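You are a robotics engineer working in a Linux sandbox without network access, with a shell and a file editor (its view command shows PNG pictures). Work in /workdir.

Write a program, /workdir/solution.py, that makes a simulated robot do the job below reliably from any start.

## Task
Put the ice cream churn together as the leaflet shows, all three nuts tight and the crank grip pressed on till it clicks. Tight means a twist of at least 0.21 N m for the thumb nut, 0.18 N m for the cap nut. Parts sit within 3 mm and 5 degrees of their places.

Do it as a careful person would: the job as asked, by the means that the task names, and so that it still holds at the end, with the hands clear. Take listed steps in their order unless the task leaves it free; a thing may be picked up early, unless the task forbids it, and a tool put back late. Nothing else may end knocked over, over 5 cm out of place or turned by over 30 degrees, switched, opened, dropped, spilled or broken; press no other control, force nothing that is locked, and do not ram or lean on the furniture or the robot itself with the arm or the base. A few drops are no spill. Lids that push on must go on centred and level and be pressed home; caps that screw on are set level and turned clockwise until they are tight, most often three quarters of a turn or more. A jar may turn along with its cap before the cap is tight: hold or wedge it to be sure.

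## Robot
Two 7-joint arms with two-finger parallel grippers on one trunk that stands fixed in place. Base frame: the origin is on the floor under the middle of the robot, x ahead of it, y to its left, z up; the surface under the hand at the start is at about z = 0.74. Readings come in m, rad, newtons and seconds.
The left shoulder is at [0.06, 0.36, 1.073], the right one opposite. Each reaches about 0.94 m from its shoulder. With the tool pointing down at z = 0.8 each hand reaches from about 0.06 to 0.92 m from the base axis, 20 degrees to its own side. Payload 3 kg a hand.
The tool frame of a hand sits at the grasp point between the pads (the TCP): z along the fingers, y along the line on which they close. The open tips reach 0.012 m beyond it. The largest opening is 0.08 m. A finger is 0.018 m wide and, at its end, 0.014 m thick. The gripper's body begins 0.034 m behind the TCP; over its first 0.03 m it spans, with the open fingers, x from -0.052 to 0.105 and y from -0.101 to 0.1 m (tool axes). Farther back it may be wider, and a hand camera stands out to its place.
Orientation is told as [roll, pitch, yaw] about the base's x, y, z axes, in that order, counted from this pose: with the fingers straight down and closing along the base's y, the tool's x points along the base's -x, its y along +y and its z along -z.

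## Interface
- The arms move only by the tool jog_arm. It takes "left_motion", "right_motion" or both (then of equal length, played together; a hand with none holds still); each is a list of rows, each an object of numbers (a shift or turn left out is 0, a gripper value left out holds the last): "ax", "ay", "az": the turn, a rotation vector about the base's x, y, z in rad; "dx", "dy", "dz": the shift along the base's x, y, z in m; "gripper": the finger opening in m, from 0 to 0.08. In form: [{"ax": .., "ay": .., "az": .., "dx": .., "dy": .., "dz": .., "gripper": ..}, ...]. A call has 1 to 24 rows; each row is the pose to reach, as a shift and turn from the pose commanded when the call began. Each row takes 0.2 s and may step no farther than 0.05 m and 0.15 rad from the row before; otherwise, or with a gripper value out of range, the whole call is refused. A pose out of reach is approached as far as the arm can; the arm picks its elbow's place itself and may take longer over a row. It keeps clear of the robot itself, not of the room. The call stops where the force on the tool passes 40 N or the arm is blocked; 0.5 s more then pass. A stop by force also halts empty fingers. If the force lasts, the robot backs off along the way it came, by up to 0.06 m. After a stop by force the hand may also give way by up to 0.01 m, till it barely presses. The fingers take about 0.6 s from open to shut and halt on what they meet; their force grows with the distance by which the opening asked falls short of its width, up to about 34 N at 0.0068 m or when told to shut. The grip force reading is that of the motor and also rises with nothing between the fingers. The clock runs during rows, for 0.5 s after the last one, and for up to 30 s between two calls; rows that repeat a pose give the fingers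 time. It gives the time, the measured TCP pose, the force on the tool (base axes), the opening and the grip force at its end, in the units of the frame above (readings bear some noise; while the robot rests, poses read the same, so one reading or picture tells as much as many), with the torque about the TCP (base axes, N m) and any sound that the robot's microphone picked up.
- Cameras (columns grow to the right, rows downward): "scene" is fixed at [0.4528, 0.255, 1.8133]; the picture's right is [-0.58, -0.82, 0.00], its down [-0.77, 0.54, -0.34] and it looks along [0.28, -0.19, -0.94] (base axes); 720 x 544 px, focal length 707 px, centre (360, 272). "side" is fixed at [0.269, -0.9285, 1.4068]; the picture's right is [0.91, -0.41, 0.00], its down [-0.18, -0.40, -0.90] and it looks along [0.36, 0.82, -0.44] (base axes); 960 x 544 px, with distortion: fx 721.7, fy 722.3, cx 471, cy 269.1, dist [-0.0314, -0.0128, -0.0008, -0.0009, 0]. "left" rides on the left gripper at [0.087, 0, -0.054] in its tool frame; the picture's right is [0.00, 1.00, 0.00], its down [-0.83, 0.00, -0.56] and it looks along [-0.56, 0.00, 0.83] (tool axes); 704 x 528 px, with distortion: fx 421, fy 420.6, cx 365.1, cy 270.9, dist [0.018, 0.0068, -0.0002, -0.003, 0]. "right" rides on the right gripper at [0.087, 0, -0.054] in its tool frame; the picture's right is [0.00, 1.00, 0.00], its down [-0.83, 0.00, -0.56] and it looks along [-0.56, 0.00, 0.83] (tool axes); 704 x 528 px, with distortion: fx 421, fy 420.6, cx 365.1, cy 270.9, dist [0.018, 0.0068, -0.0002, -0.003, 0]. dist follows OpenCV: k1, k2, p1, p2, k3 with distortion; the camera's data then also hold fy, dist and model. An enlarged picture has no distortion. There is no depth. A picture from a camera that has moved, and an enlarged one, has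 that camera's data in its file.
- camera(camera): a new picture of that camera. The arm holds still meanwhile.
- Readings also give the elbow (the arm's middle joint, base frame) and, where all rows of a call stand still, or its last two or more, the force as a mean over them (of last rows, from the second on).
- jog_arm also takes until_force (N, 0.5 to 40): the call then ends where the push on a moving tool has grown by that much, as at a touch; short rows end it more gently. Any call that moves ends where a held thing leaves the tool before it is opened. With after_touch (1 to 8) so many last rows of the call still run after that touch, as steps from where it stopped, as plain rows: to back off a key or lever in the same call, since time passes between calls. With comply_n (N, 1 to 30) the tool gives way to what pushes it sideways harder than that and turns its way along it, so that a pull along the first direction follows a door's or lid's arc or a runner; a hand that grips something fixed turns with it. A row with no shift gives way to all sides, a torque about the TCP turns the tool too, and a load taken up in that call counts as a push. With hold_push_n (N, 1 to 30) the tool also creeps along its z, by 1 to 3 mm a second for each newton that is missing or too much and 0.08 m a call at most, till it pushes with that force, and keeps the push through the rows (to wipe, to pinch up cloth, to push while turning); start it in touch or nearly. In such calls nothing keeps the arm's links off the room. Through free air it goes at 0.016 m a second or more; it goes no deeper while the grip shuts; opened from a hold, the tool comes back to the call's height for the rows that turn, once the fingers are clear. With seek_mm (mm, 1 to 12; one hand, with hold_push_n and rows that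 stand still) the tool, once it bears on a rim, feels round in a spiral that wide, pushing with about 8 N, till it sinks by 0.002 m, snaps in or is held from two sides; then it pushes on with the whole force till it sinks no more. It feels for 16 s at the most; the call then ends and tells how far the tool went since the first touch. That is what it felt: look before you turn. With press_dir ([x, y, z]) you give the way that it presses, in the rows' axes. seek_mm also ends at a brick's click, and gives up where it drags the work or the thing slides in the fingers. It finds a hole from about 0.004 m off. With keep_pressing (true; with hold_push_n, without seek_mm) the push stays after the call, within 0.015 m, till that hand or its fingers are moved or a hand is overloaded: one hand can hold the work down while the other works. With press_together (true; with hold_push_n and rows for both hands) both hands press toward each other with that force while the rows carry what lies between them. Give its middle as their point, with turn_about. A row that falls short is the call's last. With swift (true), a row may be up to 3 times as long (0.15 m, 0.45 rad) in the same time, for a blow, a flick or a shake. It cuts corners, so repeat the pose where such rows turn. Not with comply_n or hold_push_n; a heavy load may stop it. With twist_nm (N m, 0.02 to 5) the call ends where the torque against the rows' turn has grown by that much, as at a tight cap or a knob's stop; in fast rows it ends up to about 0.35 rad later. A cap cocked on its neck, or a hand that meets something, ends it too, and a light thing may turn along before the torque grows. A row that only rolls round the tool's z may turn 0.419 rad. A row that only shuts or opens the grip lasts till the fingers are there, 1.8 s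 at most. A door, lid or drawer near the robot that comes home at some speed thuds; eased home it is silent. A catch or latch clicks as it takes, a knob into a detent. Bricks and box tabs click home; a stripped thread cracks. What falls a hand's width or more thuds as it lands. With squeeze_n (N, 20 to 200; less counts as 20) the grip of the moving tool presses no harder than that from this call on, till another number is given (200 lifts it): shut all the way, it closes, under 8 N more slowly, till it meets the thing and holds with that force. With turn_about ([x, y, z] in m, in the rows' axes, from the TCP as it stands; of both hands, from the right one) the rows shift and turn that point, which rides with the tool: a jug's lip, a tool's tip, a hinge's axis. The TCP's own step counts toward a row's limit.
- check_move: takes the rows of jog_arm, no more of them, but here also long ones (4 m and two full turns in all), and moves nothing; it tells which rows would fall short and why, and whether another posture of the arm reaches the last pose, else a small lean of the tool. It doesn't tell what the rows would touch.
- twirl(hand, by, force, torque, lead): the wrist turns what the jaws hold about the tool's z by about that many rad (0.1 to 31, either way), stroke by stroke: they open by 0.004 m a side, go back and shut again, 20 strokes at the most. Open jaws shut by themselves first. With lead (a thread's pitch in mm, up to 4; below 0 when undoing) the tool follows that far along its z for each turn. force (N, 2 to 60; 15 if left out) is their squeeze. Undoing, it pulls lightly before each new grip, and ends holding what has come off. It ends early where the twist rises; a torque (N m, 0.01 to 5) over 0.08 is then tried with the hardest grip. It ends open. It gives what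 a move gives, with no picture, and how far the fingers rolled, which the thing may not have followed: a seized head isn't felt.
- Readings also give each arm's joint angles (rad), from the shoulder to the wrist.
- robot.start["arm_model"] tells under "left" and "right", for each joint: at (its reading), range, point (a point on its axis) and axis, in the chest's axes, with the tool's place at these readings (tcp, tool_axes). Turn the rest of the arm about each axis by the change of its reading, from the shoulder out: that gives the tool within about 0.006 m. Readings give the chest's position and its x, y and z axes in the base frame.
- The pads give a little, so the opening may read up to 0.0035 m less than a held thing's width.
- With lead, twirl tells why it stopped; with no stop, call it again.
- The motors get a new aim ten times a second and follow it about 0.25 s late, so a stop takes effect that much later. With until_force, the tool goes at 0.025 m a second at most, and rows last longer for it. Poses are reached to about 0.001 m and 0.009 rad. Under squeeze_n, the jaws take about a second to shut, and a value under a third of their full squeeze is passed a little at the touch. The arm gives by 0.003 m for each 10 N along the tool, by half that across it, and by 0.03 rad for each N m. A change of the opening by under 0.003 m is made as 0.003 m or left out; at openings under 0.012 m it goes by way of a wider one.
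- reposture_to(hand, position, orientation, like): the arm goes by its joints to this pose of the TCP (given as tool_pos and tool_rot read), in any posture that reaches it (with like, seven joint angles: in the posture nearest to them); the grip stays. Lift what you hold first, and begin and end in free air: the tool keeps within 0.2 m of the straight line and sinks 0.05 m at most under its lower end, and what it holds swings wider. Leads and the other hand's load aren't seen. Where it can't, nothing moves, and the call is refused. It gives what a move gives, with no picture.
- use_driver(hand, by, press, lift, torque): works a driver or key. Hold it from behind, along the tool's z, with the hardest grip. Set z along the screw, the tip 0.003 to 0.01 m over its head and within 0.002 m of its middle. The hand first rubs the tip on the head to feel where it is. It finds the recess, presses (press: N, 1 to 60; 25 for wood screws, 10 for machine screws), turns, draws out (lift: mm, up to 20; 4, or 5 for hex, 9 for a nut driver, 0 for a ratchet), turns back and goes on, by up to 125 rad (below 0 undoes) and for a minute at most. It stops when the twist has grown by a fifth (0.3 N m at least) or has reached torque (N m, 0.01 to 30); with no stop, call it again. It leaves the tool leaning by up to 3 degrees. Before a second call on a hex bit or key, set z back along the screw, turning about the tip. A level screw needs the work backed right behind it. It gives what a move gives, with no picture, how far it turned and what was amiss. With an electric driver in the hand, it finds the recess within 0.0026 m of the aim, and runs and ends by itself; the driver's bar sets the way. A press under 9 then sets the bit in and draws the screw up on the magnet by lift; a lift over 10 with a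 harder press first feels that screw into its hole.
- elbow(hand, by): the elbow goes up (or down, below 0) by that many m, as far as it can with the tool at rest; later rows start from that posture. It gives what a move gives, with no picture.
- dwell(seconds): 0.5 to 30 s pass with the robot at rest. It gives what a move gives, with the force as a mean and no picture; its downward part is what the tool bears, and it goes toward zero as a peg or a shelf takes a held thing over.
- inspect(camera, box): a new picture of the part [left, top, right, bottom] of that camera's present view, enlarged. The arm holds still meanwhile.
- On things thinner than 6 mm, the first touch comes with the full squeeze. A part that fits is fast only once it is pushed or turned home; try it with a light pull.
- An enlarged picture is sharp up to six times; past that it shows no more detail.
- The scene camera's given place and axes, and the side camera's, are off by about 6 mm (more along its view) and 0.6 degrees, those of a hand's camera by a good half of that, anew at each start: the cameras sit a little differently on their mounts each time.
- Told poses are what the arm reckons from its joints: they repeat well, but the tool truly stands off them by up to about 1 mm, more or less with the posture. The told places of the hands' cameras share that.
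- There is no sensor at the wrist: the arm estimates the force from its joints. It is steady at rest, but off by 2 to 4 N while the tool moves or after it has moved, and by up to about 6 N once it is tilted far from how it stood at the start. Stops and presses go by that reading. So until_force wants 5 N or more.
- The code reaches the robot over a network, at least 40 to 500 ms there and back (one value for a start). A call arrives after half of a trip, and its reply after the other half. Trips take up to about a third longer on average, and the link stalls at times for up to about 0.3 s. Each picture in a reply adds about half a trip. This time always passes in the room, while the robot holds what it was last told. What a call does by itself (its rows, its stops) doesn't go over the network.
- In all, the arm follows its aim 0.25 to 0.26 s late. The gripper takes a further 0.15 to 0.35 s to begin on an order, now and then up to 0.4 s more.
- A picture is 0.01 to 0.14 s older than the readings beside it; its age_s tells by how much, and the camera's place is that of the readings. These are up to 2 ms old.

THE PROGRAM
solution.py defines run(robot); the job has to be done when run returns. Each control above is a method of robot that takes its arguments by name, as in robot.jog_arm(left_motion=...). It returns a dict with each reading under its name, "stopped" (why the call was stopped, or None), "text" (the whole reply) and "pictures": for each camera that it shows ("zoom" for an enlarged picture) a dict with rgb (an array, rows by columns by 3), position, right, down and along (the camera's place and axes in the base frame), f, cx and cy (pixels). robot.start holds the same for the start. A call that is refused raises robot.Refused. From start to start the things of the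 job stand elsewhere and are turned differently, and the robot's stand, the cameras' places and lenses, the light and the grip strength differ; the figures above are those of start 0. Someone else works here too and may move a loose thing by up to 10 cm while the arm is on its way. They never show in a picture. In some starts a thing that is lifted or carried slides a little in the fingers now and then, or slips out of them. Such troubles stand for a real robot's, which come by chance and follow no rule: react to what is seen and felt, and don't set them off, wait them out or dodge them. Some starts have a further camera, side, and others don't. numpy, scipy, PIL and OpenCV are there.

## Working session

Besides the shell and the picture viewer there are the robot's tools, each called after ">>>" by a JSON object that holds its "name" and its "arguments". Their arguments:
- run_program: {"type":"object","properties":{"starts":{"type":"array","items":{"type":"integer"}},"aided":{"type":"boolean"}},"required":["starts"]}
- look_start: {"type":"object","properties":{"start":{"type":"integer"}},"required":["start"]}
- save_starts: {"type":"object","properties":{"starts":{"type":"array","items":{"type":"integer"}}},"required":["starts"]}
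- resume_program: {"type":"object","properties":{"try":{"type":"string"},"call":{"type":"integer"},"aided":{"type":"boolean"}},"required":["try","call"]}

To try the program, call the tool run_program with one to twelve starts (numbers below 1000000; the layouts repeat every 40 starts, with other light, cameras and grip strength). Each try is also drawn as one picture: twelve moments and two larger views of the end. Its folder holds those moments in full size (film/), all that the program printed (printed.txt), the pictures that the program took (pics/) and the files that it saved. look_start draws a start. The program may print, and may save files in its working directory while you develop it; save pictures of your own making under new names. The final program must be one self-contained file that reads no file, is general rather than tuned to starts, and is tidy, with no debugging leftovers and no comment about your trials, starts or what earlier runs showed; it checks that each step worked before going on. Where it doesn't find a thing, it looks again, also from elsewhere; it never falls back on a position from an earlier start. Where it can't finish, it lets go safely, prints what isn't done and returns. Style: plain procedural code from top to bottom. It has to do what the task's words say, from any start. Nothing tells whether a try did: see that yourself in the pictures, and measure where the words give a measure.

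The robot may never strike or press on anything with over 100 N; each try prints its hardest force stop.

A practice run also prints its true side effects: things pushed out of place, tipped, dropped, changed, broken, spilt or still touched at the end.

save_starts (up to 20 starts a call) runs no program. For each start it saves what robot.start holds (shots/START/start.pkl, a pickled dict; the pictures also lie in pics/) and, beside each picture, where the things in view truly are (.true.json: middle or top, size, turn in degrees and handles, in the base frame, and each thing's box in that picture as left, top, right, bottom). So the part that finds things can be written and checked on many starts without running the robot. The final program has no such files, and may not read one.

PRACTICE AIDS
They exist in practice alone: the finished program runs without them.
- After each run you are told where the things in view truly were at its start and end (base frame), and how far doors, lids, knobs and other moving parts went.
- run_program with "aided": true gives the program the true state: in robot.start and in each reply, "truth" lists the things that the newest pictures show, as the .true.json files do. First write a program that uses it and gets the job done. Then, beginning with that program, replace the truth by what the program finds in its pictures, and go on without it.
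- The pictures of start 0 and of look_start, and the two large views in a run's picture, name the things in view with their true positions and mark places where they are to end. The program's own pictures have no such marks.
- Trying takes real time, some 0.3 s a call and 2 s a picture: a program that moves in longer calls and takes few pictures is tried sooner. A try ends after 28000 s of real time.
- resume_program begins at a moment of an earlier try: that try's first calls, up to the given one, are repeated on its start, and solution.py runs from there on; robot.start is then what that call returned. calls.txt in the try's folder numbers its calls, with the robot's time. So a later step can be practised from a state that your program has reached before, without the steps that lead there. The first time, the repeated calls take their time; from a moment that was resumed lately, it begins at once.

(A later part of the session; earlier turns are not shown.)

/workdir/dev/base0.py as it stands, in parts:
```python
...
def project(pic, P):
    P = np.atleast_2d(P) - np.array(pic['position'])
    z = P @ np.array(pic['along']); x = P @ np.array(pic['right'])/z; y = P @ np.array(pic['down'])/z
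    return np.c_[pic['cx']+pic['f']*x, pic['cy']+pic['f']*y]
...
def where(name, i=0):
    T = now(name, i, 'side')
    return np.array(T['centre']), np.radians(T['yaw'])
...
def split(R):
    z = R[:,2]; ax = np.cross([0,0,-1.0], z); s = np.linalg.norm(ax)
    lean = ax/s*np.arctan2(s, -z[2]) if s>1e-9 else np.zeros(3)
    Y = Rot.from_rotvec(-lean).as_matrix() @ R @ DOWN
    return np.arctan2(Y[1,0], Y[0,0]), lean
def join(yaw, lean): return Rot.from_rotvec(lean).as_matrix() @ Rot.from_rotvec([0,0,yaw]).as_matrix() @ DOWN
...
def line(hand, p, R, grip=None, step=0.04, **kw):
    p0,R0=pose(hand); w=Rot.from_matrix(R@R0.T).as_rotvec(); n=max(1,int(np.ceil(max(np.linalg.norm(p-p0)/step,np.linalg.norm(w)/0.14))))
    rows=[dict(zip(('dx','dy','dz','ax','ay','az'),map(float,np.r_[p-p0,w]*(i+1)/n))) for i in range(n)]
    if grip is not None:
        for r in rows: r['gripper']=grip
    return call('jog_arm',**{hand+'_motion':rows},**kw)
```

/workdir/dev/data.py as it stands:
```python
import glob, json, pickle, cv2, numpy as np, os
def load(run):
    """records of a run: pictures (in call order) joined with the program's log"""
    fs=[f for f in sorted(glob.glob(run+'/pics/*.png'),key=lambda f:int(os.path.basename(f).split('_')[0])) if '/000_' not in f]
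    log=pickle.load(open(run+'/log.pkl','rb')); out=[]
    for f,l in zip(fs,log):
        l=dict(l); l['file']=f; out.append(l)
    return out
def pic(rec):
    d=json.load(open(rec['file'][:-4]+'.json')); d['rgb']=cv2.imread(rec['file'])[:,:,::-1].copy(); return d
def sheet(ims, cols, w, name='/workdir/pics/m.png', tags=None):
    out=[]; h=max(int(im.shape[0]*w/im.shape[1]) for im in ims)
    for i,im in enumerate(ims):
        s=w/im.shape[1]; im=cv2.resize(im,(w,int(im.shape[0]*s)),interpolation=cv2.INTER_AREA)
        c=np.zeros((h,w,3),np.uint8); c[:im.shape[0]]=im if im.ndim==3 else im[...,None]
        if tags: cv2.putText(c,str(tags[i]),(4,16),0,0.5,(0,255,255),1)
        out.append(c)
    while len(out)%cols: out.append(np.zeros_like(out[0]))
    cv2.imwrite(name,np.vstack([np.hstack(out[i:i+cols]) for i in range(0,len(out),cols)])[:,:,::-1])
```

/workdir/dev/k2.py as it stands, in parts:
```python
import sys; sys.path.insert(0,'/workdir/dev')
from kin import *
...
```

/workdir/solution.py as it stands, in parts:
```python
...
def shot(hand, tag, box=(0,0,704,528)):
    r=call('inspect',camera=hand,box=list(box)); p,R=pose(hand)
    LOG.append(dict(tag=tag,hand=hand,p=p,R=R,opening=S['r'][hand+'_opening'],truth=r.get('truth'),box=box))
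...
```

```bash
mkdir -p /workdir/src; cd /workdir; cat > src/10_geometry.py <<'EOF'
"""Puts the ice cream churn together as its leaflet shows.

The left arm assembles. The right arm brings over what the left cannot reach
and holds the crank while the cap nut is tightened. Parts are found by fitting
the edges of their known shapes to the pictures of the hand cameras.
"""
import cv2
import numpy as np
from scipy.spatial import ConvexHull
from scipy.spatial.transform import Rotation

# ---------------------------------------------------------------- frames

TABLE = 0.74
DOWN = np.diag([-1.0, 1.0, -1.0, 1.0])
inv = np.linalg.inv
norm = np.linalg.norm


def frame(position=(0, 0, 0), turn=(0, 0, 0)):
    pose = np.eye(4)
    pose[:3, :3] = Rotation.from_rotvec(turn).as_matrix()
    pose[:3, 3] = position
    return pose


def upright(x, y, z, yaw=0.0):
    return frame((x, y, z), (0, 0, yaw))


def apply(pose, points):
    return np.asarray(points, float) @ pose[:3, :3].T + pose[:3, 3]


def turn_of(pose):
    return Rotation.from_matrix(pose[:3, :3]).as_rotvec()


def yaw_of(pose):
    return np.arctan2(pose[1, 0], pose[0, 0])


def wrap(angle, period=2 * np.pi):
    return (angle + period / 2) % period - period / 2


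EOF
cat > src/30_fit.py <<'EOF'
# ---------------------------------------------------------------- fitting shapes to pictures

MOUNT = frame((0.0866, 0, -0.0535)) @ frame(turn=(0, -0.5966, 0)) @ frame(turn=(0, 0, np.pi / 2))


def prepare(shot, camera):
    """A picture with its camera's pose, its colour gradients and a field of edge directions."""
    rgb = cv2.GaussianBlur(shot["rgb"].astype(np.float32), (0, 0), 1.0)
    level = cv2.GaussianBlur(rgb, (0, 0), 4.0) + 12
    sharp = rgb - 0.7 * cv2.GaussianBlur(rgb, (0, 0), 3.0)
    gradients = []
    for order in ((1, 0), (0, 1)):
        gradient = cv2.Sobel(sharp, cv2.CV_32F, *order, scale=1 / 8) / level
        grey = gradient.mean(2, keepdims=True)
        gradients.append(np.dstack([grey, 1.5 * (gradient - grey)]))
    gx, gy = gradients
    xx, yy, xy = (gx * gx).sum(2), (gy * gy).sum(2), (gx * gy).sum(2)
    tensor = np.dstack([xx - yy, 2 * xy, xx + yy])
    field = tensor[..., :2] / (tensor[..., 2:] + 0.012 ** 2)
    return dict(rgb=rgb, tensor=tensor, field=field, camera=camera, blockers=[],
                f=shot["f"], centre=np.array([shot["cx"], shot["cy"]]))


def pixels(picture, points):
    """Where points, given in the camera's frame, show in its picture."""
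    return picture["centre"] + picture["f"] * points[..., :2] / np.maximum(points[..., 2:], 1e-3)


def project(picture, points):
    return pixels(picture, apply(inv(picture["camera"]), points))


def sample(image, places):
    places = places.astype(np.float32)
    return cv2.remap(image, places[..., 0], places[..., 1], cv2.INTER_LINEAR)


def hidden(points, eye, solids):
    """Which points one of the convex solids hides from the eye."""
    covered = np.zeros(len(points), bool)
    for _, planes in solids:
        here = points @ planes[:, :3].T + planes[:, 3] + 0.0002
        there = planes[:, :3] @ eye + planes[:, 3] + 0.0002
        crossing = here / (here - there + 1e-12)
        covered |= np.where(here > there, crossing, 0).max(1).clip(0) < np.where(here > there, 1, crossing).min(1)
    return covered


def edges(shape, pose, picture, count=300):
    """Points and tangents, in the shape's frame, along the edges that the picture should show."""
    to_camera = inv(picture["camera"]) @ pose
    lines = list(shape["lines"])
    for corners, _ in shape["solids"]:
        order = cv2.convexHull(pixels(picture, apply(to_camera, corners)).astype(np.float32), returnPoints=False)
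        lines.append(corners[np.r_[order.ravel(), order[0]]])
    starts = np.vstack([line[:-1] for line in lines])
    spans = np.vstack([np.diff(line, axis=0) for line in lines])
    lengths = norm(spans, axis=1) + 1e-9
    ends = np.cumsum(lengths)
    along = (np.arange(count) + 0.5) * ends[-1] / count
    index = np.searchsorted(ends, along)
    tangents = spans[index] / lengths[index, None]
    points = starts[index] + spans[index] - tangents * (ends[index] - along)[:, None]
    seen = ~hidden(points, inv(to_camera)[:3, 3], shape["solids"] + shape["masks"])
    for solids, place in picture["blockers"]:
        seen &= ~hidden(apply(inv(place) @ pose, points), apply(inv(place), picture["camera"][:3, 3]), solids)
    place = pixels(picture, apply(to_camera, points))
    seen &= ((place > 3) & (place < np.array(picture["rgb"].shape[1::-1]) - 4)).all(1)
    return points[seen], tangents[seen]


def places_and_normals(picture, points, tangents):
    place = pixels(picture, points)
    way = pixels(picture, points + 1e-4 * tangents) - place
    way /= norm(way, axis=-1, keepdims=True) + 1e-9
    return place, way[..., ::-1] * (1, -1)


def agreement(image, normals):
    """How strongly edges, read from a tensor or a field, run across the given normals."""
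    return image[..., 0] * (normals[..., 0] ** 2 - normals[..., 1] ** 2) + image[..., 1] * 2 * normals.prod(-1)


def offsets(spans, steps):
    """A grid of small motions, as poses, over shifts and turns of up to the given spans."""
    axes = [np.arange(-(span // step), span // step + 1) * step for span, step in zip(spans, steps)]
    grid = np.stack(np.meshgrid(*axes, indexing="ij"), -1).reshape(-1, 6)
    poses = np.tile(np.eye(4), (len(grid), 1, 1))
    poses[:, :3, :3] = Rotation.from_rotvec(grid[:, 3:]).as_matrix()
    poses[:, :3, 3] = grid[:, :3]
    return poses


def search(shape, pose, picture, candidates, step):
    """The merit of each candidate pose, all of them close to the given one."""
    points, tangents = edges(shape, pose, picture, 160)
    if len(points) < 12:
        return np.zeros(len(candidates))
    blur = 0.5 * step * picture["f"] / norm(pose[:3, 3] - picture["camera"][:3, 3])
    blur = round(2 * max(blur, 0.8)) / 2
    if blur not in picture:
        picture[blur] = cv2.GaussianBlur(picture["field"], (0, 0), blur) * np.hypot(1, blur / 1.2)
    to_camera = (inv(picture["camera"]) @ candidates).astype(np.float32)
    turns = to_camera[:, :3, :3].transpose(0, 2, 1)
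    place, normals = places_and_normals(picture, points @ turns + to_camera[:, None, :3, 3], tangents @ turns)
    return agreement(sample(picture[blur], place), normals).clip(-0.3, 1).mean(1)


def nearest_edges(shape, pose, picture, window):
    """For each edge point: how far off the picture's edge lies (m), its strength and its lever on the pose."""
    points, tangents = edges(shape, pose, picture, 500)
    if len(points) < 12:
        return np.zeros(0), np.zeros(0), np.zeros((0, 6))
    to_camera = inv(picture["camera"]) @ pose
    seen = apply(to_camera, points)
    place, normals = places_and_normals(picture, seen, tangents @ to_camera[:3, :3].T)
    pixel = seen[:, 2] / picture["f"]
    reach = max(window / np.median(pixel), 1.5)
    steps = np.arange(-np.ceil(1.6 * reach) - 1, np.ceil(1.6 * reach) + 2)
    tensor = sample(picture["tensor"], place[:, None] + steps[:, None] * normals[:, None])
    power = agreement(tensor, normals[:, None]).clip(0)
    size = np.sqrt(power)
    peaks = (size[:, 1:-1] >= size[:, :-2]) & (size[:, 1:-1] > size[:, 2:])
    strength = peaks * (power / (tensor[..., 2] + 0.012 ** 2))[:, 1:-1]
    best = (strength * size[:, 1:-1] ** 0.5 * np.exp(-(steps[1:-1] / reach) ** 2)).argmax(1)
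    rows = np.arange(len(points))
    before, top, after = (size[rows, best + k] for k in range(3))
    miss = (steps[best + 1] + 0.5 * (after - before) / np.maximum(2 * top - before - after, 1e-9)) * pixel
    push = np.c_[normals, -(normals * seen[:, :2]).sum(1) / seen[:, 2]] @ to_camera[:3, :3]
    return miss, strength[rows, best], np.c_[push, np.cross(points, push)]


def refine(shape, pose, pictures, spread, basis=None, window=0.002):
    """Moves a pose until the shape's edges lie on those of the pictures; gives it with a score from 0 to 1.

    spread is the pose's uncertainty in shift and turn, along the axes of basis (default: its own).
    """
    basis = pose if basis is None else basis
    inner, spread, motion = inv(basis) @ pose, np.maximum(spread, 1e-7), np.zeros(6)
    for scale in (1, 0.7, 0.5, 0.35, 0.25, 0.25):
        pose = basis @ frame(motion[:3], motion[3:]) @ inner
        found = [nearest_edges(shape, pose, picture, window * scale) for picture in pictures]
        miss, strength, lever = (np.concatenate(part) for part in zip(*found))
        if len(miss) < 12:
            return pose, 0.0
        push = lever[:, :3] @ inner[:3, :3].T
        lever = np.c_[push, lever[:, 3:] @ inner[:3, :3].T + np.cross(inner[:3, 3], push)] * spread
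        change = np.zeros(6)
        for _ in range(4):
            left = miss - lever @ change
            weight = strength / (1 + (left / (0.5 * window * scale)) ** 2) ** 2 / 0.0008 ** 2
            change = np.linalg.solve((lever.T * weight) @ lever + np.eye(6), (lever.T * weight) @ miss - motion / spread)
        motion = motion + change * spread
    score = np.mean(strength * np.exp(-((miss - lever @ change) / (0.3 * window)) ** 2))
    return basis @ frame(motion[:3], motion[3:]) @ inner, score


EOF
cat > dev/viz.py <<'EOF'
import sys, glob, types, cv2, numpy as np
sys.path.insert(0,'/workdir/dev')
from data import *
np.set_printoptions(precision=4,suppress=True,linewidth=220)
def source(upto=99):
    return ''.join(open(f).read() for f in sorted(glob.glob('/workdir/src/*.py')) if int(f.split('/')[-1][:2])<=upto)
M=types.ModuleType('M'); exec(compile(source(),'solution','exec'),M.__dict__)
def told(p):
    T=np.eye(4); T[:3,:3]=M.Rotation.from_matrix(np.array([p['right'],p['down'],p['along']]).T).as_matrix(); T[:3,3]=p['position']; return T
def draw(picture, items, scale=1, gamma=0.7, crop=None):
    im=(255*(np.clip(picture['rgb'],0,255)/255.)**gamma).astype(np.uint8)
    im=cv2.resize(im,None,fx=scale,fy=scale,interpolation=cv2.INTER_CUBIC); allp=[]
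    for k,(shape,pose) in enumerate(items):
        pts,_=M.edges(shape,pose,picture,500)
        if not len(pts): continue
        uv=(M.project(picture,M.apply(pose,pts))+.5)*scale-.5; allp.append(uv)
        for u,v in uv: cv2.circle(im,(int(u*16),int(v*16)),12,[(0,255,255),(0,255,0),(80,80,255),(255,0,255)][k%4],-1,cv2.LINE_AA,4)
    if crop and allp:
        uv=np.vstack(allp); c=(uv.min(0)+uv.max(0))/2; w=max((uv.max(0)-uv.min(0))*[1,4/3])/2*crop
        A=np.array([[1,0,w-c[0]],[0,1,w*.75-c[1]]]); im=cv2.warpAffine(im,A,(int(2*w),int(1.5*w)))
    return im
EOF
cat > /tmp/a.py <<'EOF'
import sys; sys.path.insert(0,'dev')
from viz import *
print(M.MOUNT)
L=np.array([[(5.9,40,11.7),(5.9,50.3,11.7)],[(8.5,40,-5),(8.5,49.3,-5)],[(-8.5,40,-5),(-8.5,48,-5)],[(-8.5,40,-5),(-8.5,40,1)],[(8.5,49.3,-5),(8.5,49.3,9)],[(8.5,48,-5),(-8.5,48,-5)],[(8.5,54,-5),(8.5,54,9)]])/1000
pads=dict(lines=[l*(1,s,1) for l in L for s in (1,-1)],solids=[],masks=[])
ims=[];E=[]
for s in range(12):
  for i in (2,3):
    r=load('runs/017_start%d'%s)[i]; p=pic(r); P=M.prepare(p,M.MOUNT)
    c=M.offsets((.008,.008,.012,0,0,0),(.001,)*3+(1,)*3)
    m=M.search(pads,np.eye(4),P,c,.001); T=c[m.argmax()]
    T,sc=M.refine(pads,T,[P],[.003]*3+[.01]*3,window=.001)
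    e=M.inv(M.MOUNT)@M.inv(T)@M.MOUNT; E.append(np.r_[e[:3,3]*1000,np.degrees(M.turn_of(e))])
    print(s,i,round(m.max(),2),round(sc,2),T[:3,3]*1000,E[-1])
    ims.append(draw(P,[(pads,T)],2)[560:1050])
print(np.mean(E,0),np.std(E,0))
sheet(ims[:6],1,1408)
EOF
python3 /tmp/a.py
```

```text
[[ 0.     -0.8273 -0.5618  0.0866]
 [ 1.      0.      0.      0.    ]
 [ 0.     -0.5618  0.8273 -0.0535]
 [ 0.      0.      0.      1.    ]]
0 2 0.79 0.69 [ 4.5346  0.5766 -1.5278] [-0.7457  2.8561  3.8288 -0.0235  0.1158  0.0164]
0 3 0.87 0.79 [ 3.794  -0.2827 -0.8208] [ 0.3392  2.7589  2.7757  0.0529 -0.174  -0.32  ]
1 2 0.88 0.71 [-0.6794  2.042  -0.9505] [-2.1835 -1.0662  0.394   0.0146  0.0091 -0.1702]
1 3 0.87 0.76 [ 0.2105 -1.4489  2.9309] [ 1.4207  1.9068 -2.3426  0.0462  0.1684  0.3633]
2 2 0.85 0.72 [-2.7509 -3.6168  4.6398] [ 3.4412  0.385  -5.4127  0.0437 -0.0414 -0.3428]
2 3 0.88 0.71 [-3.4403 -0.5561 -3.1005] [ 0.6093 -4.4302  0.5536  0.0977 -0.0166  0.0329]
3 2 0.91 0.7 [-4.3052  5.1932  0.5603] [-5.2958 -3.2079 -2.8948  0.0145 -0.0131 -0.1592]
3 3 0.92 0.77 [ 4.267   1.0368 -6.0954] [-0.8208  0.1725  7.4049  0.0475 -0.0353  0.2258]
4 2 0.86 0.72 [-1.8284 -6.6376  2.2526] [ 6.4027 -0.2056 -2.9248  0.0404  0.0399 -0.2305]
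4 3 0.87 0.78 [-2.0498  4.5329  2.0213] [-4.4628 -0.4005 -2.8971  0.0874 -0.118  -0.173 ]
5 2 0.88 0.74 [-2.834  -0.5934  1.3366] [ 0.4181 -1.5368 -2.7245  0.0347  0.0431 -0.1374]
5 3 0.91 0.71 [ 1.9201 -0.8422 -3.1504] [ 0.9575  0.0528  3.5768  0.1498 -0.0471  0.0578]
6 2 0.88 0.71 [ 0.8779 -2.5424  0.7123] [ 2.2928  1.2597 -0.1604  0.0849  0.107  -0.1075]
6 3 0.9 0.74 [ 1.4001 -1.2808 -4.9828] [ 1.4091 -1.5229  4.8526  0.0752 -0.0244  0.1207]
7 2 0.85 0.74 [ 4.9454 -0.6309 -2.791 ] [ 0.5506  2.5351  5.0814  0.0079  0.0497 -0.0061]
7 3 0.87 0.79 [4.8028 1.7401 1.2301] [-1.7666  4.7316  1.654   0.0412 -0.0069 -0.0581]
8 2 0.86 0.72 [ 2.3483 -0.6859 -5.796 ] [ 0.5161 -1.379   6.1452 -0.0431  0.1165  0.0088]
8 3 0.92 0.78 [-0.0163  0.8034  7.8578] [-0.7199  4.4473 -6.5273  0.0282  0.0357  0.2242]
9 2 0.91 0.72 [1.4369 1.0896 1.5909] [-1.1429  2.2953 -0.5978  0.129  -0.0205 -0.1262]
9 3 0.9 0.75 [ 3.226   4.187  -6.2792] [-4.0821 -0.8663  7.0054 -0.0131 -0.1549 -0.1719]
10 2 0.87 0.75 [-0.4226 -1.8283 -0.7851] [ 1.689  -0.743   0.3876  0.0261  0.1692  0.181 ]
10 3 0.89 0.77 [ 4.6915  2.1582 -8.3022] [-2.0101 -0.6751  9.4452  0.069  -0.2116 -0.2169]
11 2 0.9 0.72 [-0.1498 -3.2132 -3.0385] [ 2.9416 -1.815   2.4125  0.0152  0.1009 -0.1482]
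11 3 0.89 0.75 [-0.2839  1.47    0.6035] [-1.433   0.3455 -0.766   0.1458 -0.077  -0.123 ]
[-0.0698  0.2458  1.1779  0.0488  0.0006 -0.0525] [2.5601 2.2041 4.0947 0.0484 0.0997 0.1756]
```

View /workdir/pics/m.png

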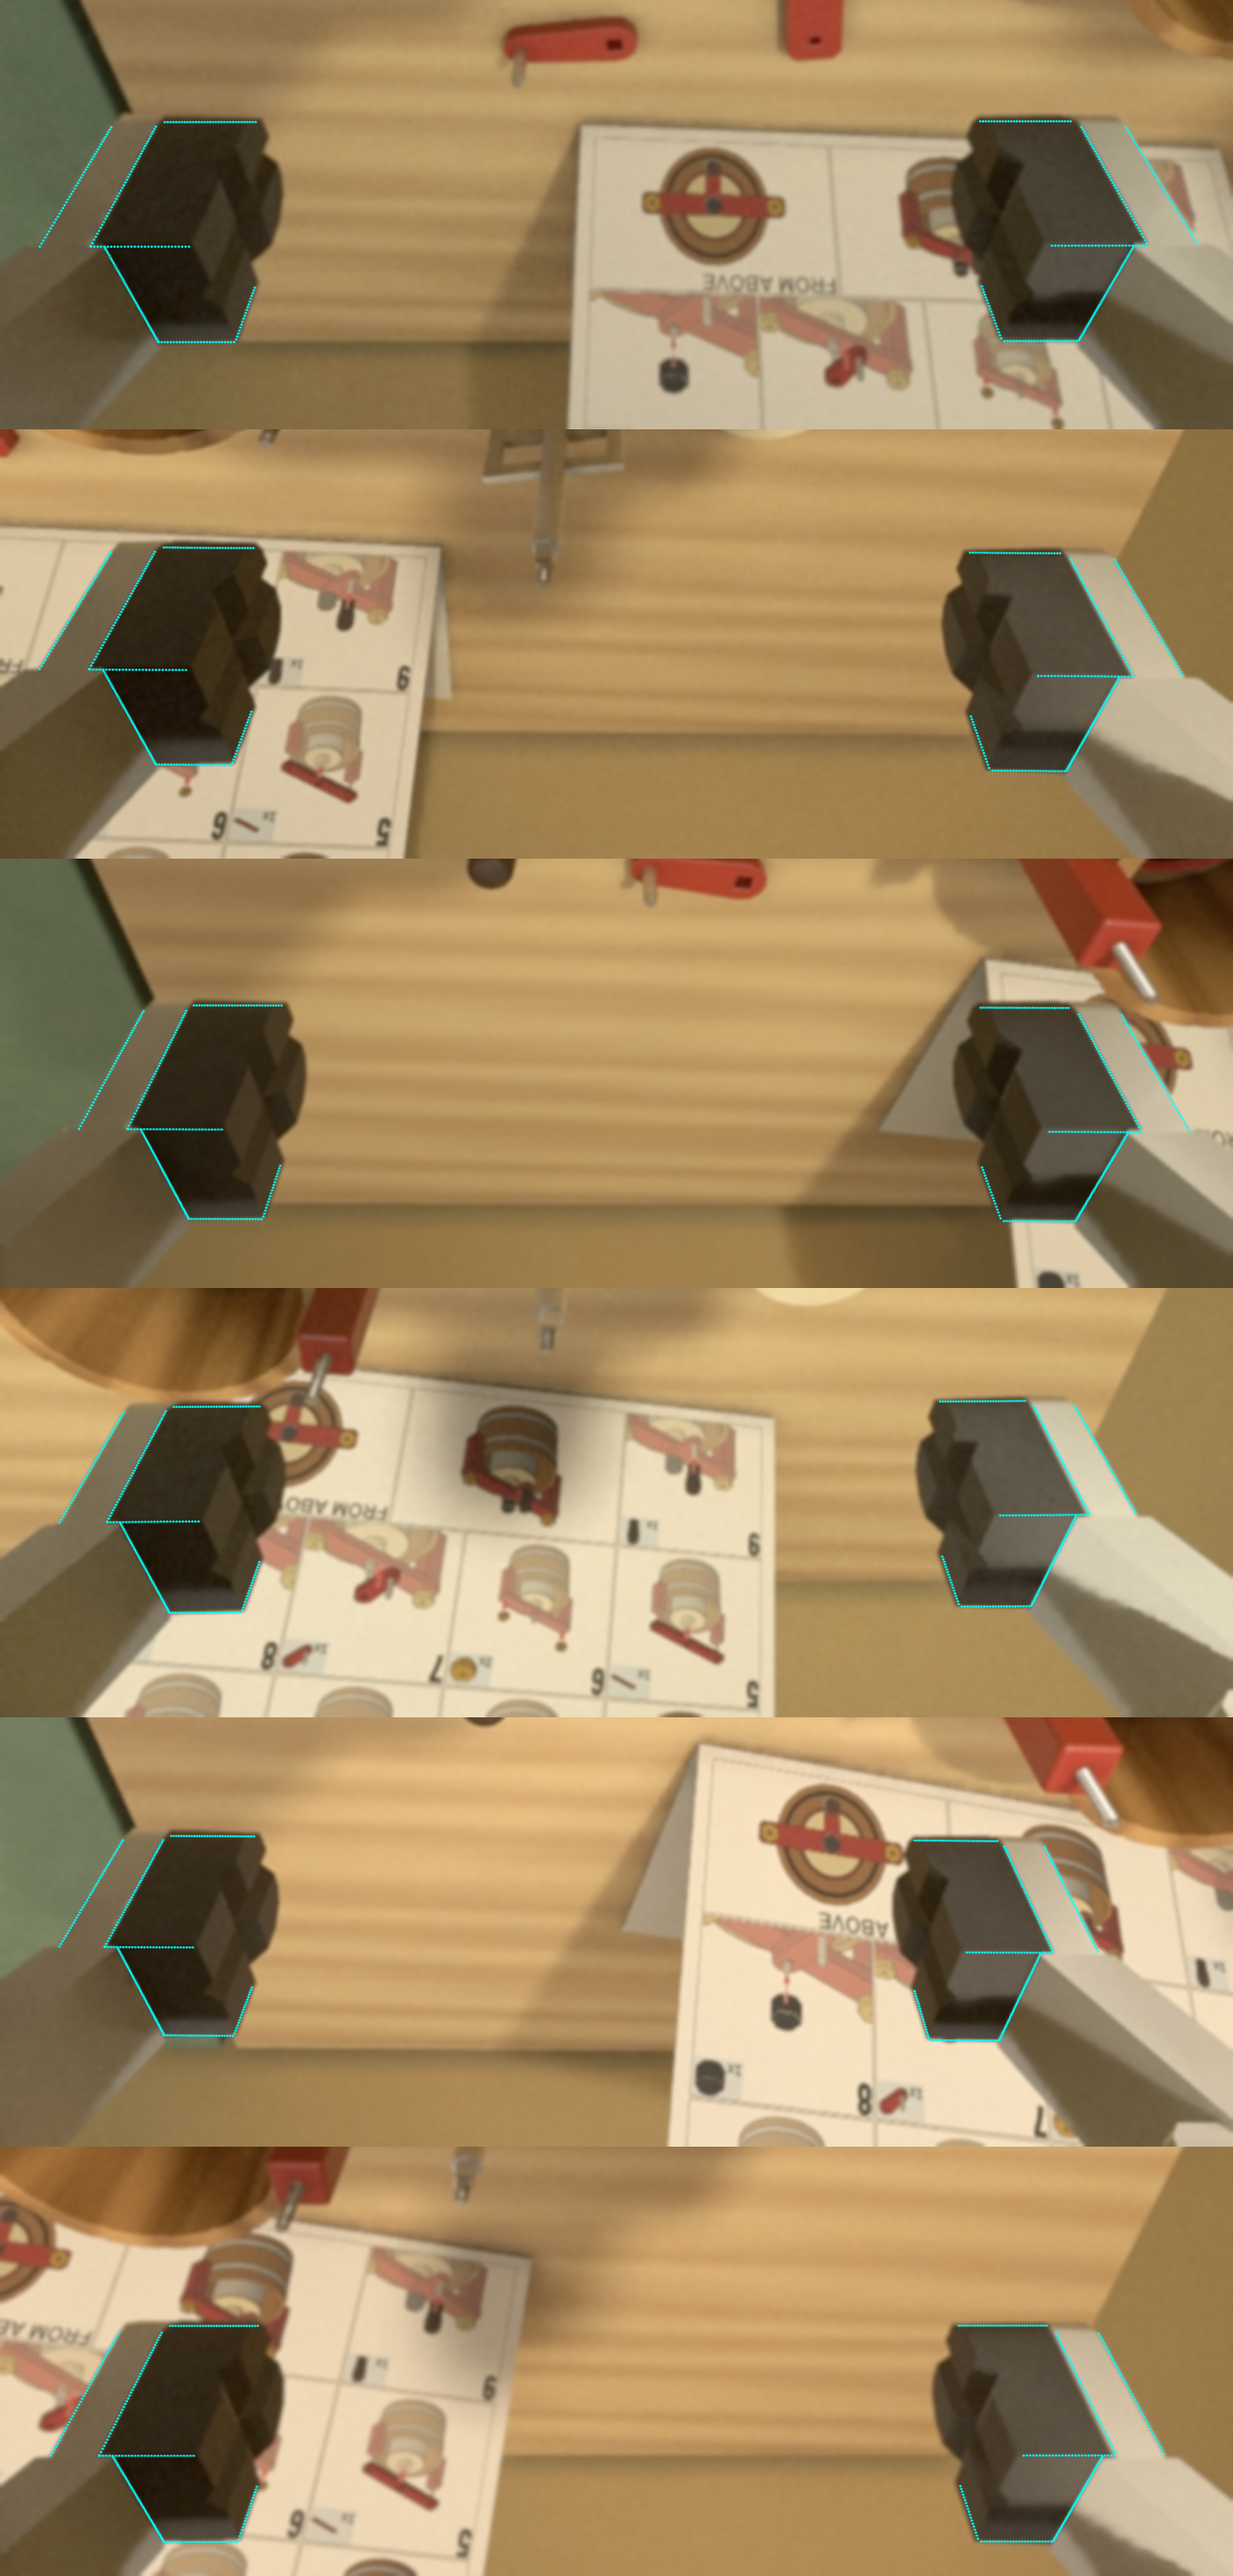

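```bash
cd /workdir; cat > src/20_shapes.py <<'EOF'
# ---------------------------------------------------------------- shapes of the parts (given in mm)
# A part's frame has its origin under its middle, z up and x along its length.


def loop(corners, z):
    corners = np.vstack([corners, corners[:1]])
    return np.c_[corners, np.full(len(corners), z)] / 1000


def circle(radius, z, x=0.0, sides=36, lobes=0.0):
    angles = np.arange(sides) * 2 * np.pi / sides
    radii = radius + lobes * np.cos(6 * angles)
    return loop(np.c_[x + radii * np.cos(angles), radii * np.sin(angles)], z)


def oblong(half_x, half_y, z, x=0.0, cut=0.01):
    half = np.array([(half_x, cut - half_y), (half_x, half_y - cut), (half_x - cut, half_y), (cut - half_x, half_y)])
    return loop(np.vstack([half, -half]) + (x, 0), z)


def turned(profile, x=0.0, sides=24):
    return [circle(radius, z, x, sides) for radius, z in profile]


def window(x0, x1, z0, z1, y=0.0):
    return np.array([(x0, y, z0), (x1, y, z0), (x1, y, z1), (x0, y, z1), (x0, y, z0)]) / 1000


def spaced(lines, count):
    """So many points, evenly spread along the lines, with their tangents."""
    starts = np.vstack([line[:-1] for line in lines])
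    spans = np.vstack([np.diff(line, axis=0) for line in lines])
    lengths = norm(spans, axis=1) + 1e-9
    ends = np.cumsum(lengths)
    along = (np.arange(count) + 0.5) * ends[-1] / count
    index = np.searchsorted(ends, along)
    tangents = spans[index] / lengths[index, None]
    return starts[index] + spans[index] - tangents * (ends[index] - along)[:, None], tangents


def solid(rings):
    corners = np.vstack(rings)
    return corners, np.unique(ConvexHull(corners).equations.round(7), axis=0)


def shape(bodies=(), lines=(), masks=()):
    """bodies are convex stacks of rings that show their outline, masks only hide, lines are further edges."""
    rings = []
    for body in (*bodies, *masks):
        for low, high in zip(body, body[1:]):
            count = int(abs(high[0, 2] - low[0, 2]) / 0.008) + 2
            rings += [low + (high - low) * share for share in np.linspace(0, 1, count)]
    length = sum(norm(np.diff(ring, axis=0), axis=1).sum() for ring in rings)
    cloud = spaced(rings, int(length / 0.004))[0] if rings else np.zeros((0, 3))
    return dict(solids=[solid(body) for body in bodies], masks=[solid(body) for body in masks],
                lines=list(lines), cloud=cloud)


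STUD_X = 0.096
PIN_X = 0.055


def crank_plate(z):
    head, end = circle(14, z, 0, 12)[3:10], circle(11, z, 55, 12)[[9, 10, 11, 0, 1, 2, 3]]
    return np.vstack([head, end, head[:1]])


def tub_shape():
    bodies, lines = [turned([(78, 0), (86, 95)], sides=48)], [circle(86, 95, sides=48), circle(76, 95, sides=48)]
    for x in (-96, 96):
        bodies += [[oblong(12, 12, z, x, 1) for z in (60, 136)], turned([(3, 136), (3, 160), (2, 162)], x, 12)]
        lines.append(oblong(11.6, 11.6, 135.6, x, 1))
    return shape(bodies, lines)


def dasher_shape():
    bodies = [turned([(7, 12), (7, 132)]), [oblong(4.5, 4.5, z) for z in (132, 142)],
              turned([(3, 142), (3, 151), (2, 153)], sides=12)]
    for side in (-1, 1):
        bodies.append([oblong(3.5, 2.5, z, side * 34.5) for z in (20, 80)])
        bodies += [[oblong(12.5, 2.5, z + up, side * 19) for up in (0, 7)] for z in (20, 46, 73)]
    return shape(bodies, [circle(7, 132), oblong(4.5, 4.5, 142)])


SHAPES = {
    "tub": tub_shape(),
    "canister": shape(masks=[turned([(45, 0), (45, 100)], sides=48)],
                      lines=[circle(45, 100, sides=48), circle(42.5, 100, sides=48)]),
    "dasher": dasher_shape(),
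    "stand": shape([turned([(40, 0), (40, 19)], sides=36)], [circle(40, 19)]),
    "lid": shape([turned([(47, 6.5), (47, 10)], sides=48), turned([(15.5, 10), (15.5, 25)])],
                 [circle(15.5, 25), circle(7.5, 25)]),
    "bridge": shape([[oblong(112, 16, z, cut=6) for z in (0, 12)]],
                    [oblong(112, 16, 12, cut=6), circle(7.7, 12), circle(4, 12, -96), circle(4, 12, 96)]),
    "thumb nut": shape(masks=[[circle(12.9, z, lobes=1.1) for z in (5, 15)], turned([(9, 0), (9, 5)])],
                       lines=[circle(12.9, 15, lobes=1.1), circle(12.9, 5, lobes=1.1), circle(3.4, 15, sides=6)]),
    "crank": shape([[crank_plate(0), crank_plate(12)], turned([(4, 12), (4, 35), (3, 37)], 55, 12)],
                   [crank_plate(12), oblong(5, 5, 12)]),
    "cap nut": shape([[circle(12.5, 0, lobes=1), circle(12.5, 16, lobes=1), circle(5, 21)]]),
    "grip": shape([turned([(10, 0), (10, 14)]), turned([(10, 14), (13, 32), (13, 41), (11.5, 44.5), (8, 46)])]),
}
SHAPES["first nut"] = SHAPES["second nut"] = SHAPES["thumb nut"]

PAD_EDGES = np.array([[(5.9, 40, 11.7), (5.9, 50.3, 11.7)], [(8.5, 40, -5), (8.5, 49.3, -5)],
                      [(-8.5, 40, -5), (-8.5, 48, -5)], [(-8.5, 40, -5), (-8.5, 40, 1)],
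                      [(8.5, 49.3, -5), (8.5, 49.3, 9)], [(8.5, 48, -5), (-8.5, 48, -5)],
                      [(8.5, 54, -5), (8.5, 54, 9)]]) / 1000
OPEN_PADS = shape(lines=[edge * (1, side, 1) for edge in PAD_EDGES for side in (-1, 1)])


def hand_boxes(opening):
    """Lower and upper corners, in the tool's frame, of the fingers (first four), body, camera and wrist."""
    inner = 500 * opening
    finger = np.array([[(-9, inner, -5), (9, inner + 14, 12)], [(-11, inner + 8, -34), (11, inner + 27, -5)]])
    rest = np.array([[(-32, -102, -100), (32, 102, -34)], [(-53, -28, -100), (-32, 28, -45)],
                     [(30, -17, -90), (108, 17, -35)], [(-60, -60, -260), (60, 60, -100)]])
    return np.sort(np.vstack([finger, finger * (1, -1, 1), rest]), axis=1) / 1000


def box_corners(boxes):
    return np.array([[(box[i, 0], box[j, 1], box[k, 2]) for i, j, k in np.ndindex(2, 2, 2)] for box in boxes])


EOF
python3 - <<'EOF'
import re
s=open('/workdir/src/30_fit.py').read()
a=s.index('    starts = np.vstack([line[:-1]'); b=s.index('    seen = ~hidden(points')
s=s[:a]+'    points, tangents = spaced(lines, count)\n'+s[b:]
s=s.replace('/ 0.0008 ** 2','/ (0.4 * window) ** 2')
open('/workdir/src/30_fit.py','w').write(s)
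EOF
cat > src/40_motion.py <<'EOF'
# ---------------------------------------------------------------- moving the arms

SHOULDERS = {"left": np.array([0.06, 0.36, 1.073]), "right": np.array([0.06, -0.36, 1.073])}
SIGN = {"left": 1, "right": -1}
OTHER = {"left": "right", "right": "left"}
REACH = 0.706
ROW_KEYS = ("dx", "dy", "dz", "ax", "ay", "az")

state = {}
things = {}


def send(control, **arguments):
    reply = getattr(state["robot"], control)(**arguments)
    if "left_tool_pos" in reply:
        state["readings"] = reply
    return reply


def reading(hand, name):
    return state["readings"][hand + "_" + name]


def tool(hand):
    return frame(reading(hand, "tool_pos"), Rotation.from_euler("xyz", reading(hand, "tool_rot")).as_rotvec()) @ DOWN


def hand_pose(x, y, z, yaw=0.0, pitch=0.0):
    """A tool pose with the fingers down; a pitch below 0 swings them away from the camera's side."""
    return upright(x, y, z, yaw) @ frame(turn=(0, pitch, 0)) @ DOWN


def shifted(pose, dx=0.0, dy=0.0, dz=0.0):
    return frame((dx, dy, dz)) @ pose


def heading(hand, pose):
    way = pose[:3, 3] - SHOULDERS[hand]
    return np.arctan2(way[1], way[0])


def stretch(hand, pose):
    """How far the arm has to stretch from its shoulder to its wrist for this pose of the tool."""
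    way = pose[:3, 3] - 0.207 * pose[:3, 2] - SHOULDERS[hand]
    along = way @ pose[:3, 2]
    return np.hypot(along, norm(way - along * pose[:3, 2]) - 0.088)


def yaw_and_lean(pose):
    axis = np.cross((0, 0, -1.0), pose[:3, 2])
    lean = axis * np.arctan2(norm(axis), -pose[2, 2]) / max(norm(axis), 1e-9)
    return yaw_of(frame(turn=-lean) @ pose @ DOWN), lean


def wrist_turn(hand, pose):
    """The tool's yaw, counted from the middle of the wrist's range, which spans 2.86 rad either way."""
    return wrap(yaw_and_lean(pose)[0] - heading(hand, pose) + SIGN[hand] * 0.785)


def between(hand, start, end, step=0.045):
    """Poses from start to end, turning the way round that stays within the wrist's range."""
    yaws = [wrist_turn(hand, pose) + heading(hand, pose) - SIGN[hand] * 0.785 for pose in (start, end)]
    first, last = (np.r_[pose[:3, 3], yaw_and_lean(pose)[1], yaw] for pose, yaw in zip((start, end), yaws))
    change = last - first
    count = int(max(norm(change[:3]) / step, norm(change[3:6]) / 0.14 + abs(change[6]) / 0.14)) + 1
    steps = (first + change * (index + 1) / count for index in range(count))
    return [frame(values[:3], values[3:6]) @ upright(0, 0, 0, values[6]) @ DOWN for values in steps]


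def row(start, end):
    return dict(zip(ROW_KEYS, map(float, np.r_[end[:3, 3] - start[:3, 3], turn_of(end @ inv(start))])))


def jog(hand, rows, **options):
    return send("jog_arm", **{hand + "_motion": rows}, **options)


def follow(hand, poses, opening=None, **options):
    """Moves the tool through the poses; gives the last reply, which tells of a stop."""
    poses = [tool(hand)] + list(poses)
    for first in range(0, len(poses) - 1, 20):
        rows = [row(poses[first], pose) for pose in poses[first + 1:first + 21]]
        if opening is not None:
            rows = [dict(values, gripper=opening) for values in rows]
        reply = jog(hand, rows, **options)
        if reply["stopped"]:
            break
    return reply


def move(hand, target, step=0.045, **options):
    return follow(hand, between(hand, tool(hand), target, step), **options)


def settle(hand, target):
    """Takes out what a move has left of error."""
    for _ in range(3):
        error = inv(tool(hand)) @ target
        if norm(error[:3, 3]) < 0.0006 and norm(turn_of(error)) < 0.004:
            break
        move(hand, target)


def grip(hand, opening):
    jog(hand, [dict(gripper=float(opening))])
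    return reading(hand, "opening")


# ---------------------------------------------------------------- keeping clear

def obstacles(*left_out):
    """Points on all known things, and on a slope behind them that stands for the leaflet."""
    clouds = [apply(pose, SHAPES[name]["cloud"]) for name, pose in things.items() if name not in left_out]
    y, height = np.meshgrid(np.arange(-0.4, 0.5, 0.02), np.arange(0, 0.28, 0.02))
    clouds.append(np.c_[state["back"] + 0.7 * height.ravel(), y.ravel(), TABLE + height.ravel()])
    return np.vstack(clouds)


def clearance(pose, boxes, cloud):
    """The least distance (up to 0.04 m) from boxes that ride with the pose to the points."""
    points = apply(inv(pose), cloud)
    points = points[((points > boxes[:, 0].min(0) - 0.04) & (points < boxes[:, 1].max(0) + 0.04)).all(1)]
    outside = np.maximum(boxes[:, None, 0] - points, points - boxes[:, None, 1]).clip(0)
    return np.sqrt((outside ** 2).sum(2).min(initial=0.04 ** 2))


def load_boxes(hand):
    """The hand's boxes, with one more for what it holds."""
    boxes = hand_boxes(max(reading(hand, "opening"), 0.0))
    if hand in state["held"]:
        name, in_hand = state["held"][hand]
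        points = apply(in_hand, SHAPES[name]["cloud"])
        boxes = np.vstack([boxes, [[points.min(0), points.max(0)]]])
    return boxes


def within_reach(hand, pose):
    """The pose, drawn toward the shoulder as far as it takes to reach it."""
    back = -0.005 * np.array([np.cos(heading(hand, pose)), np.sin(heading(hand, pose))])
    while stretch(hand, pose) > REACH + 0.004:
        pose = shifted(pose, *back)
    return pose


def route(hand, target, opening):
    """The lowest way up, across and down to the target that passes everything with room to spare."""
    start = tool(hand)
    boxes = np.vstack([load_boxes(hand), hand_boxes(opening or 0.0)])
    cloud = obstacles(*[name for name, _ in state["held"].values()])
    lowest = max(start[2, 3], target[2, 3], TABLE + 0.06)
    for height in np.arange(lowest, max(lowest, 1.1) + 0.01, 0.02):
        up, over = (within_reach(hand, shifted(pose, dz=height - pose[2, 3])) for pose in (start, target))
        room = min([0.025] + [clearance(pose, boxes, cloud) - 0.002 for pose in (start, target) if pose[2, 3] > height - 0.01])
        if all(clearance(pose, boxes, cloud) >= max(room, 0.012) for pose in [up] + between(hand, up, over, 0.015)):
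            break
    poses = []
    for first, last in ((start, up), (up, over), (over, target)):
        if norm(first - last) > 0.003 or last is target:
            poses += between(hand, first, last) + [last]
    return poses


def travel(hand, target, opening=None):
    """Goes through free air to the target, which has open room above it."""
    reply = follow(hand, route(hand, target, opening), opening)
    if reply["stopped"] and "fingers" not in reply["stopped"] and hand not in state["held"]:
        raise RuntimeError("the %s arm was stopped on its way: %s" % (hand, reply["stopped"]))
    return reply


def park(hand):
    target = hand_pose(0.47, SIGN[hand] * 0.42, 1.03)
    if norm(tool(hand) - target) > 0.05:
        travel(hand, target)


EOF
cat > dev/rec.py <<'EOF'

# ---- dev recorder
import pickle as _pk, traceback as _tb
LOG=[]
_send=send
def send(control, **a):
    r=_send(control, **a)
    if r.get('pictures') and control in ('inspect','camera'):
        h=a['camera']; rd=state['readings']
        LOG.append(dict(tag=state.get('tag'),hand=h,truth=r.get('truth'),opening=rd.get(h+'_opening'),mount=state.get('mount',{}).get(h),
                        things={k:v.copy() for k,v in things.items()},held=dict(state.get('held',{})),time=rd['time'],call=state.get('calls',0)+1))
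    state['calls']=state.get('calls',0)+1
    if r.get('stopped') and 'as much as was asked' not in r['stopped']: print('  [stop]',state['calls'],r['stopped'])
    for l in r['text'].split('\n'):
        if 'out of reach' in l or 'heard' in l: print('  [text]',state['calls'],l[:160])
    return r
NAMES={'churn tub':'tub','churn canister':'canister','dasher':'dasher','canister lid':'lid','churn bridge':'bridge','churn crank':'crank','thumb nut':'thumb nut','cap nut':'cap nut','crank grip':'grip','dasher stand':'stand'}
def true_pose(t):
    T=upright(t['centre'][0],t['centre'][1],t['foot_top_z'][0],np.radians(t['yaw']))
    return T@frame((-.026,0,0)) if NAMES[t['name']]=='crank' else T
def true_things(truth):
    out={}
    for t in truth:
        n=NAMES.get(t['name'])
        if n=='thumb nut': n='second nut' if 'first nut' in out else 'first nut'
        if n: out[n]=true_pose(t)
    return out
EOF
cat > /tmp/exp.py <<'EOF'
def zoom(hand, point, size):
    cam=tool(hand)@MOUNT; q=apply(inv(cam),point); u,v=np.array([365.1,270.9])+421*q[:2]/q[2]
    w=min(max(59,421*size/q[2]/2),352); h=w*.75; u=np.clip(u,w,704-w); v=np.clip(v,h,528-h)
    return send('inspect',camera=hand,box=[int(u-w),int(v-h),int(u+w),int(v+h)])
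def run(robot):
    state.update(robot=robot,readings=robot.start,held={},back=.93)
    try:
        things.update(true_things(robot.start['truth']))
        move('right',hand_pose(.58,-.14,1.06)); move('left',hand_pose(.56,.36,1.10))
        for h in ('left','right'):
            state['tag']='pads'; send('inspect',camera=h,box=[60,300,670,528])
        things.update(true_things(send('camera',camera='scene')['truth']))
        for hand,names in (('left',['canister','dasher','lid','tub']),('right',['bridge','crank','first nut','second nut','cap nut','grip'])):
            park(OTHER[hand])
            for name in names:
                if name not in things: continue
                P=things[name]; cl=SHAPES[name]['cloud']; top=cl[:,2].max(); size=np.ptp(cl,axis=0).max()
                for rel,pitch in ((0,-.25),(-1.6,0),(3.0,.3)):
                    for up in (.045,.07,.1,.13,.16):
                        T=hand_pose(P[0,3],P[1,3],P[2,3]+top+up+(.06 if size>.15 else 0),heading(hand,P)+SIGN[hand]*rel,pitch)
                        T=within_reach(hand,T)
                        if clearance(T,hand_boxes(.08),obstacles())>.015: break
                    travel(hand,T,.08); state['tag']=name
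                    zoom(hand,apply(P,cl.mean(0)),size*1.7)
        park('right')
    finally:
        _pk.dump(LOG,open('log.pkl','wb'))
EOF
cat src/[1-4]*.py dev/rec.py /tmp/exp.py > solution.py; python3 -c "
import sys; sys.path.insert(0,'dev')
from viz import *
for n,s in M.SHAPES.items(): print(n,len(s['cloud']),[len(p) for _,p in s['solids']])
import pickle; print(pickle.load(open('shots/3/start.pkl','rb')).keys())"
```

```text
tub 2241 [50, 10, 26, 10, 26]
canister 988 []
dasher 522 [26, 10, 26, 10, 10, 10, 10, 10, 10, 10, 10]
stand 251 [38]
lid 220 [50, 26]
bridge 373 [10]
thumb nut 92 []
crank 176 [16, 26]
cap nut 110 [74]
grip 249 [26, 98]
first nut 92 []
second nut 92 []
dict_keys(['stopped', 'text', 'time', 'left_tool_pos', 'left_tool_rot', 'left_wrist_force', 'left_wrist_torque', 'left_opening', 'left_gripper_force', 'left_joint angles', 'left_elbow', 'right_tool_pos', 'right_tool_rot', 'right_wrist_force', 'right_wrist_torque', 'right_opening', 'right_gripper_force', 'right_joint angles', 'right_elbow', 'chest position', 'chest axes', 'pictures', 'arm_model'])
```

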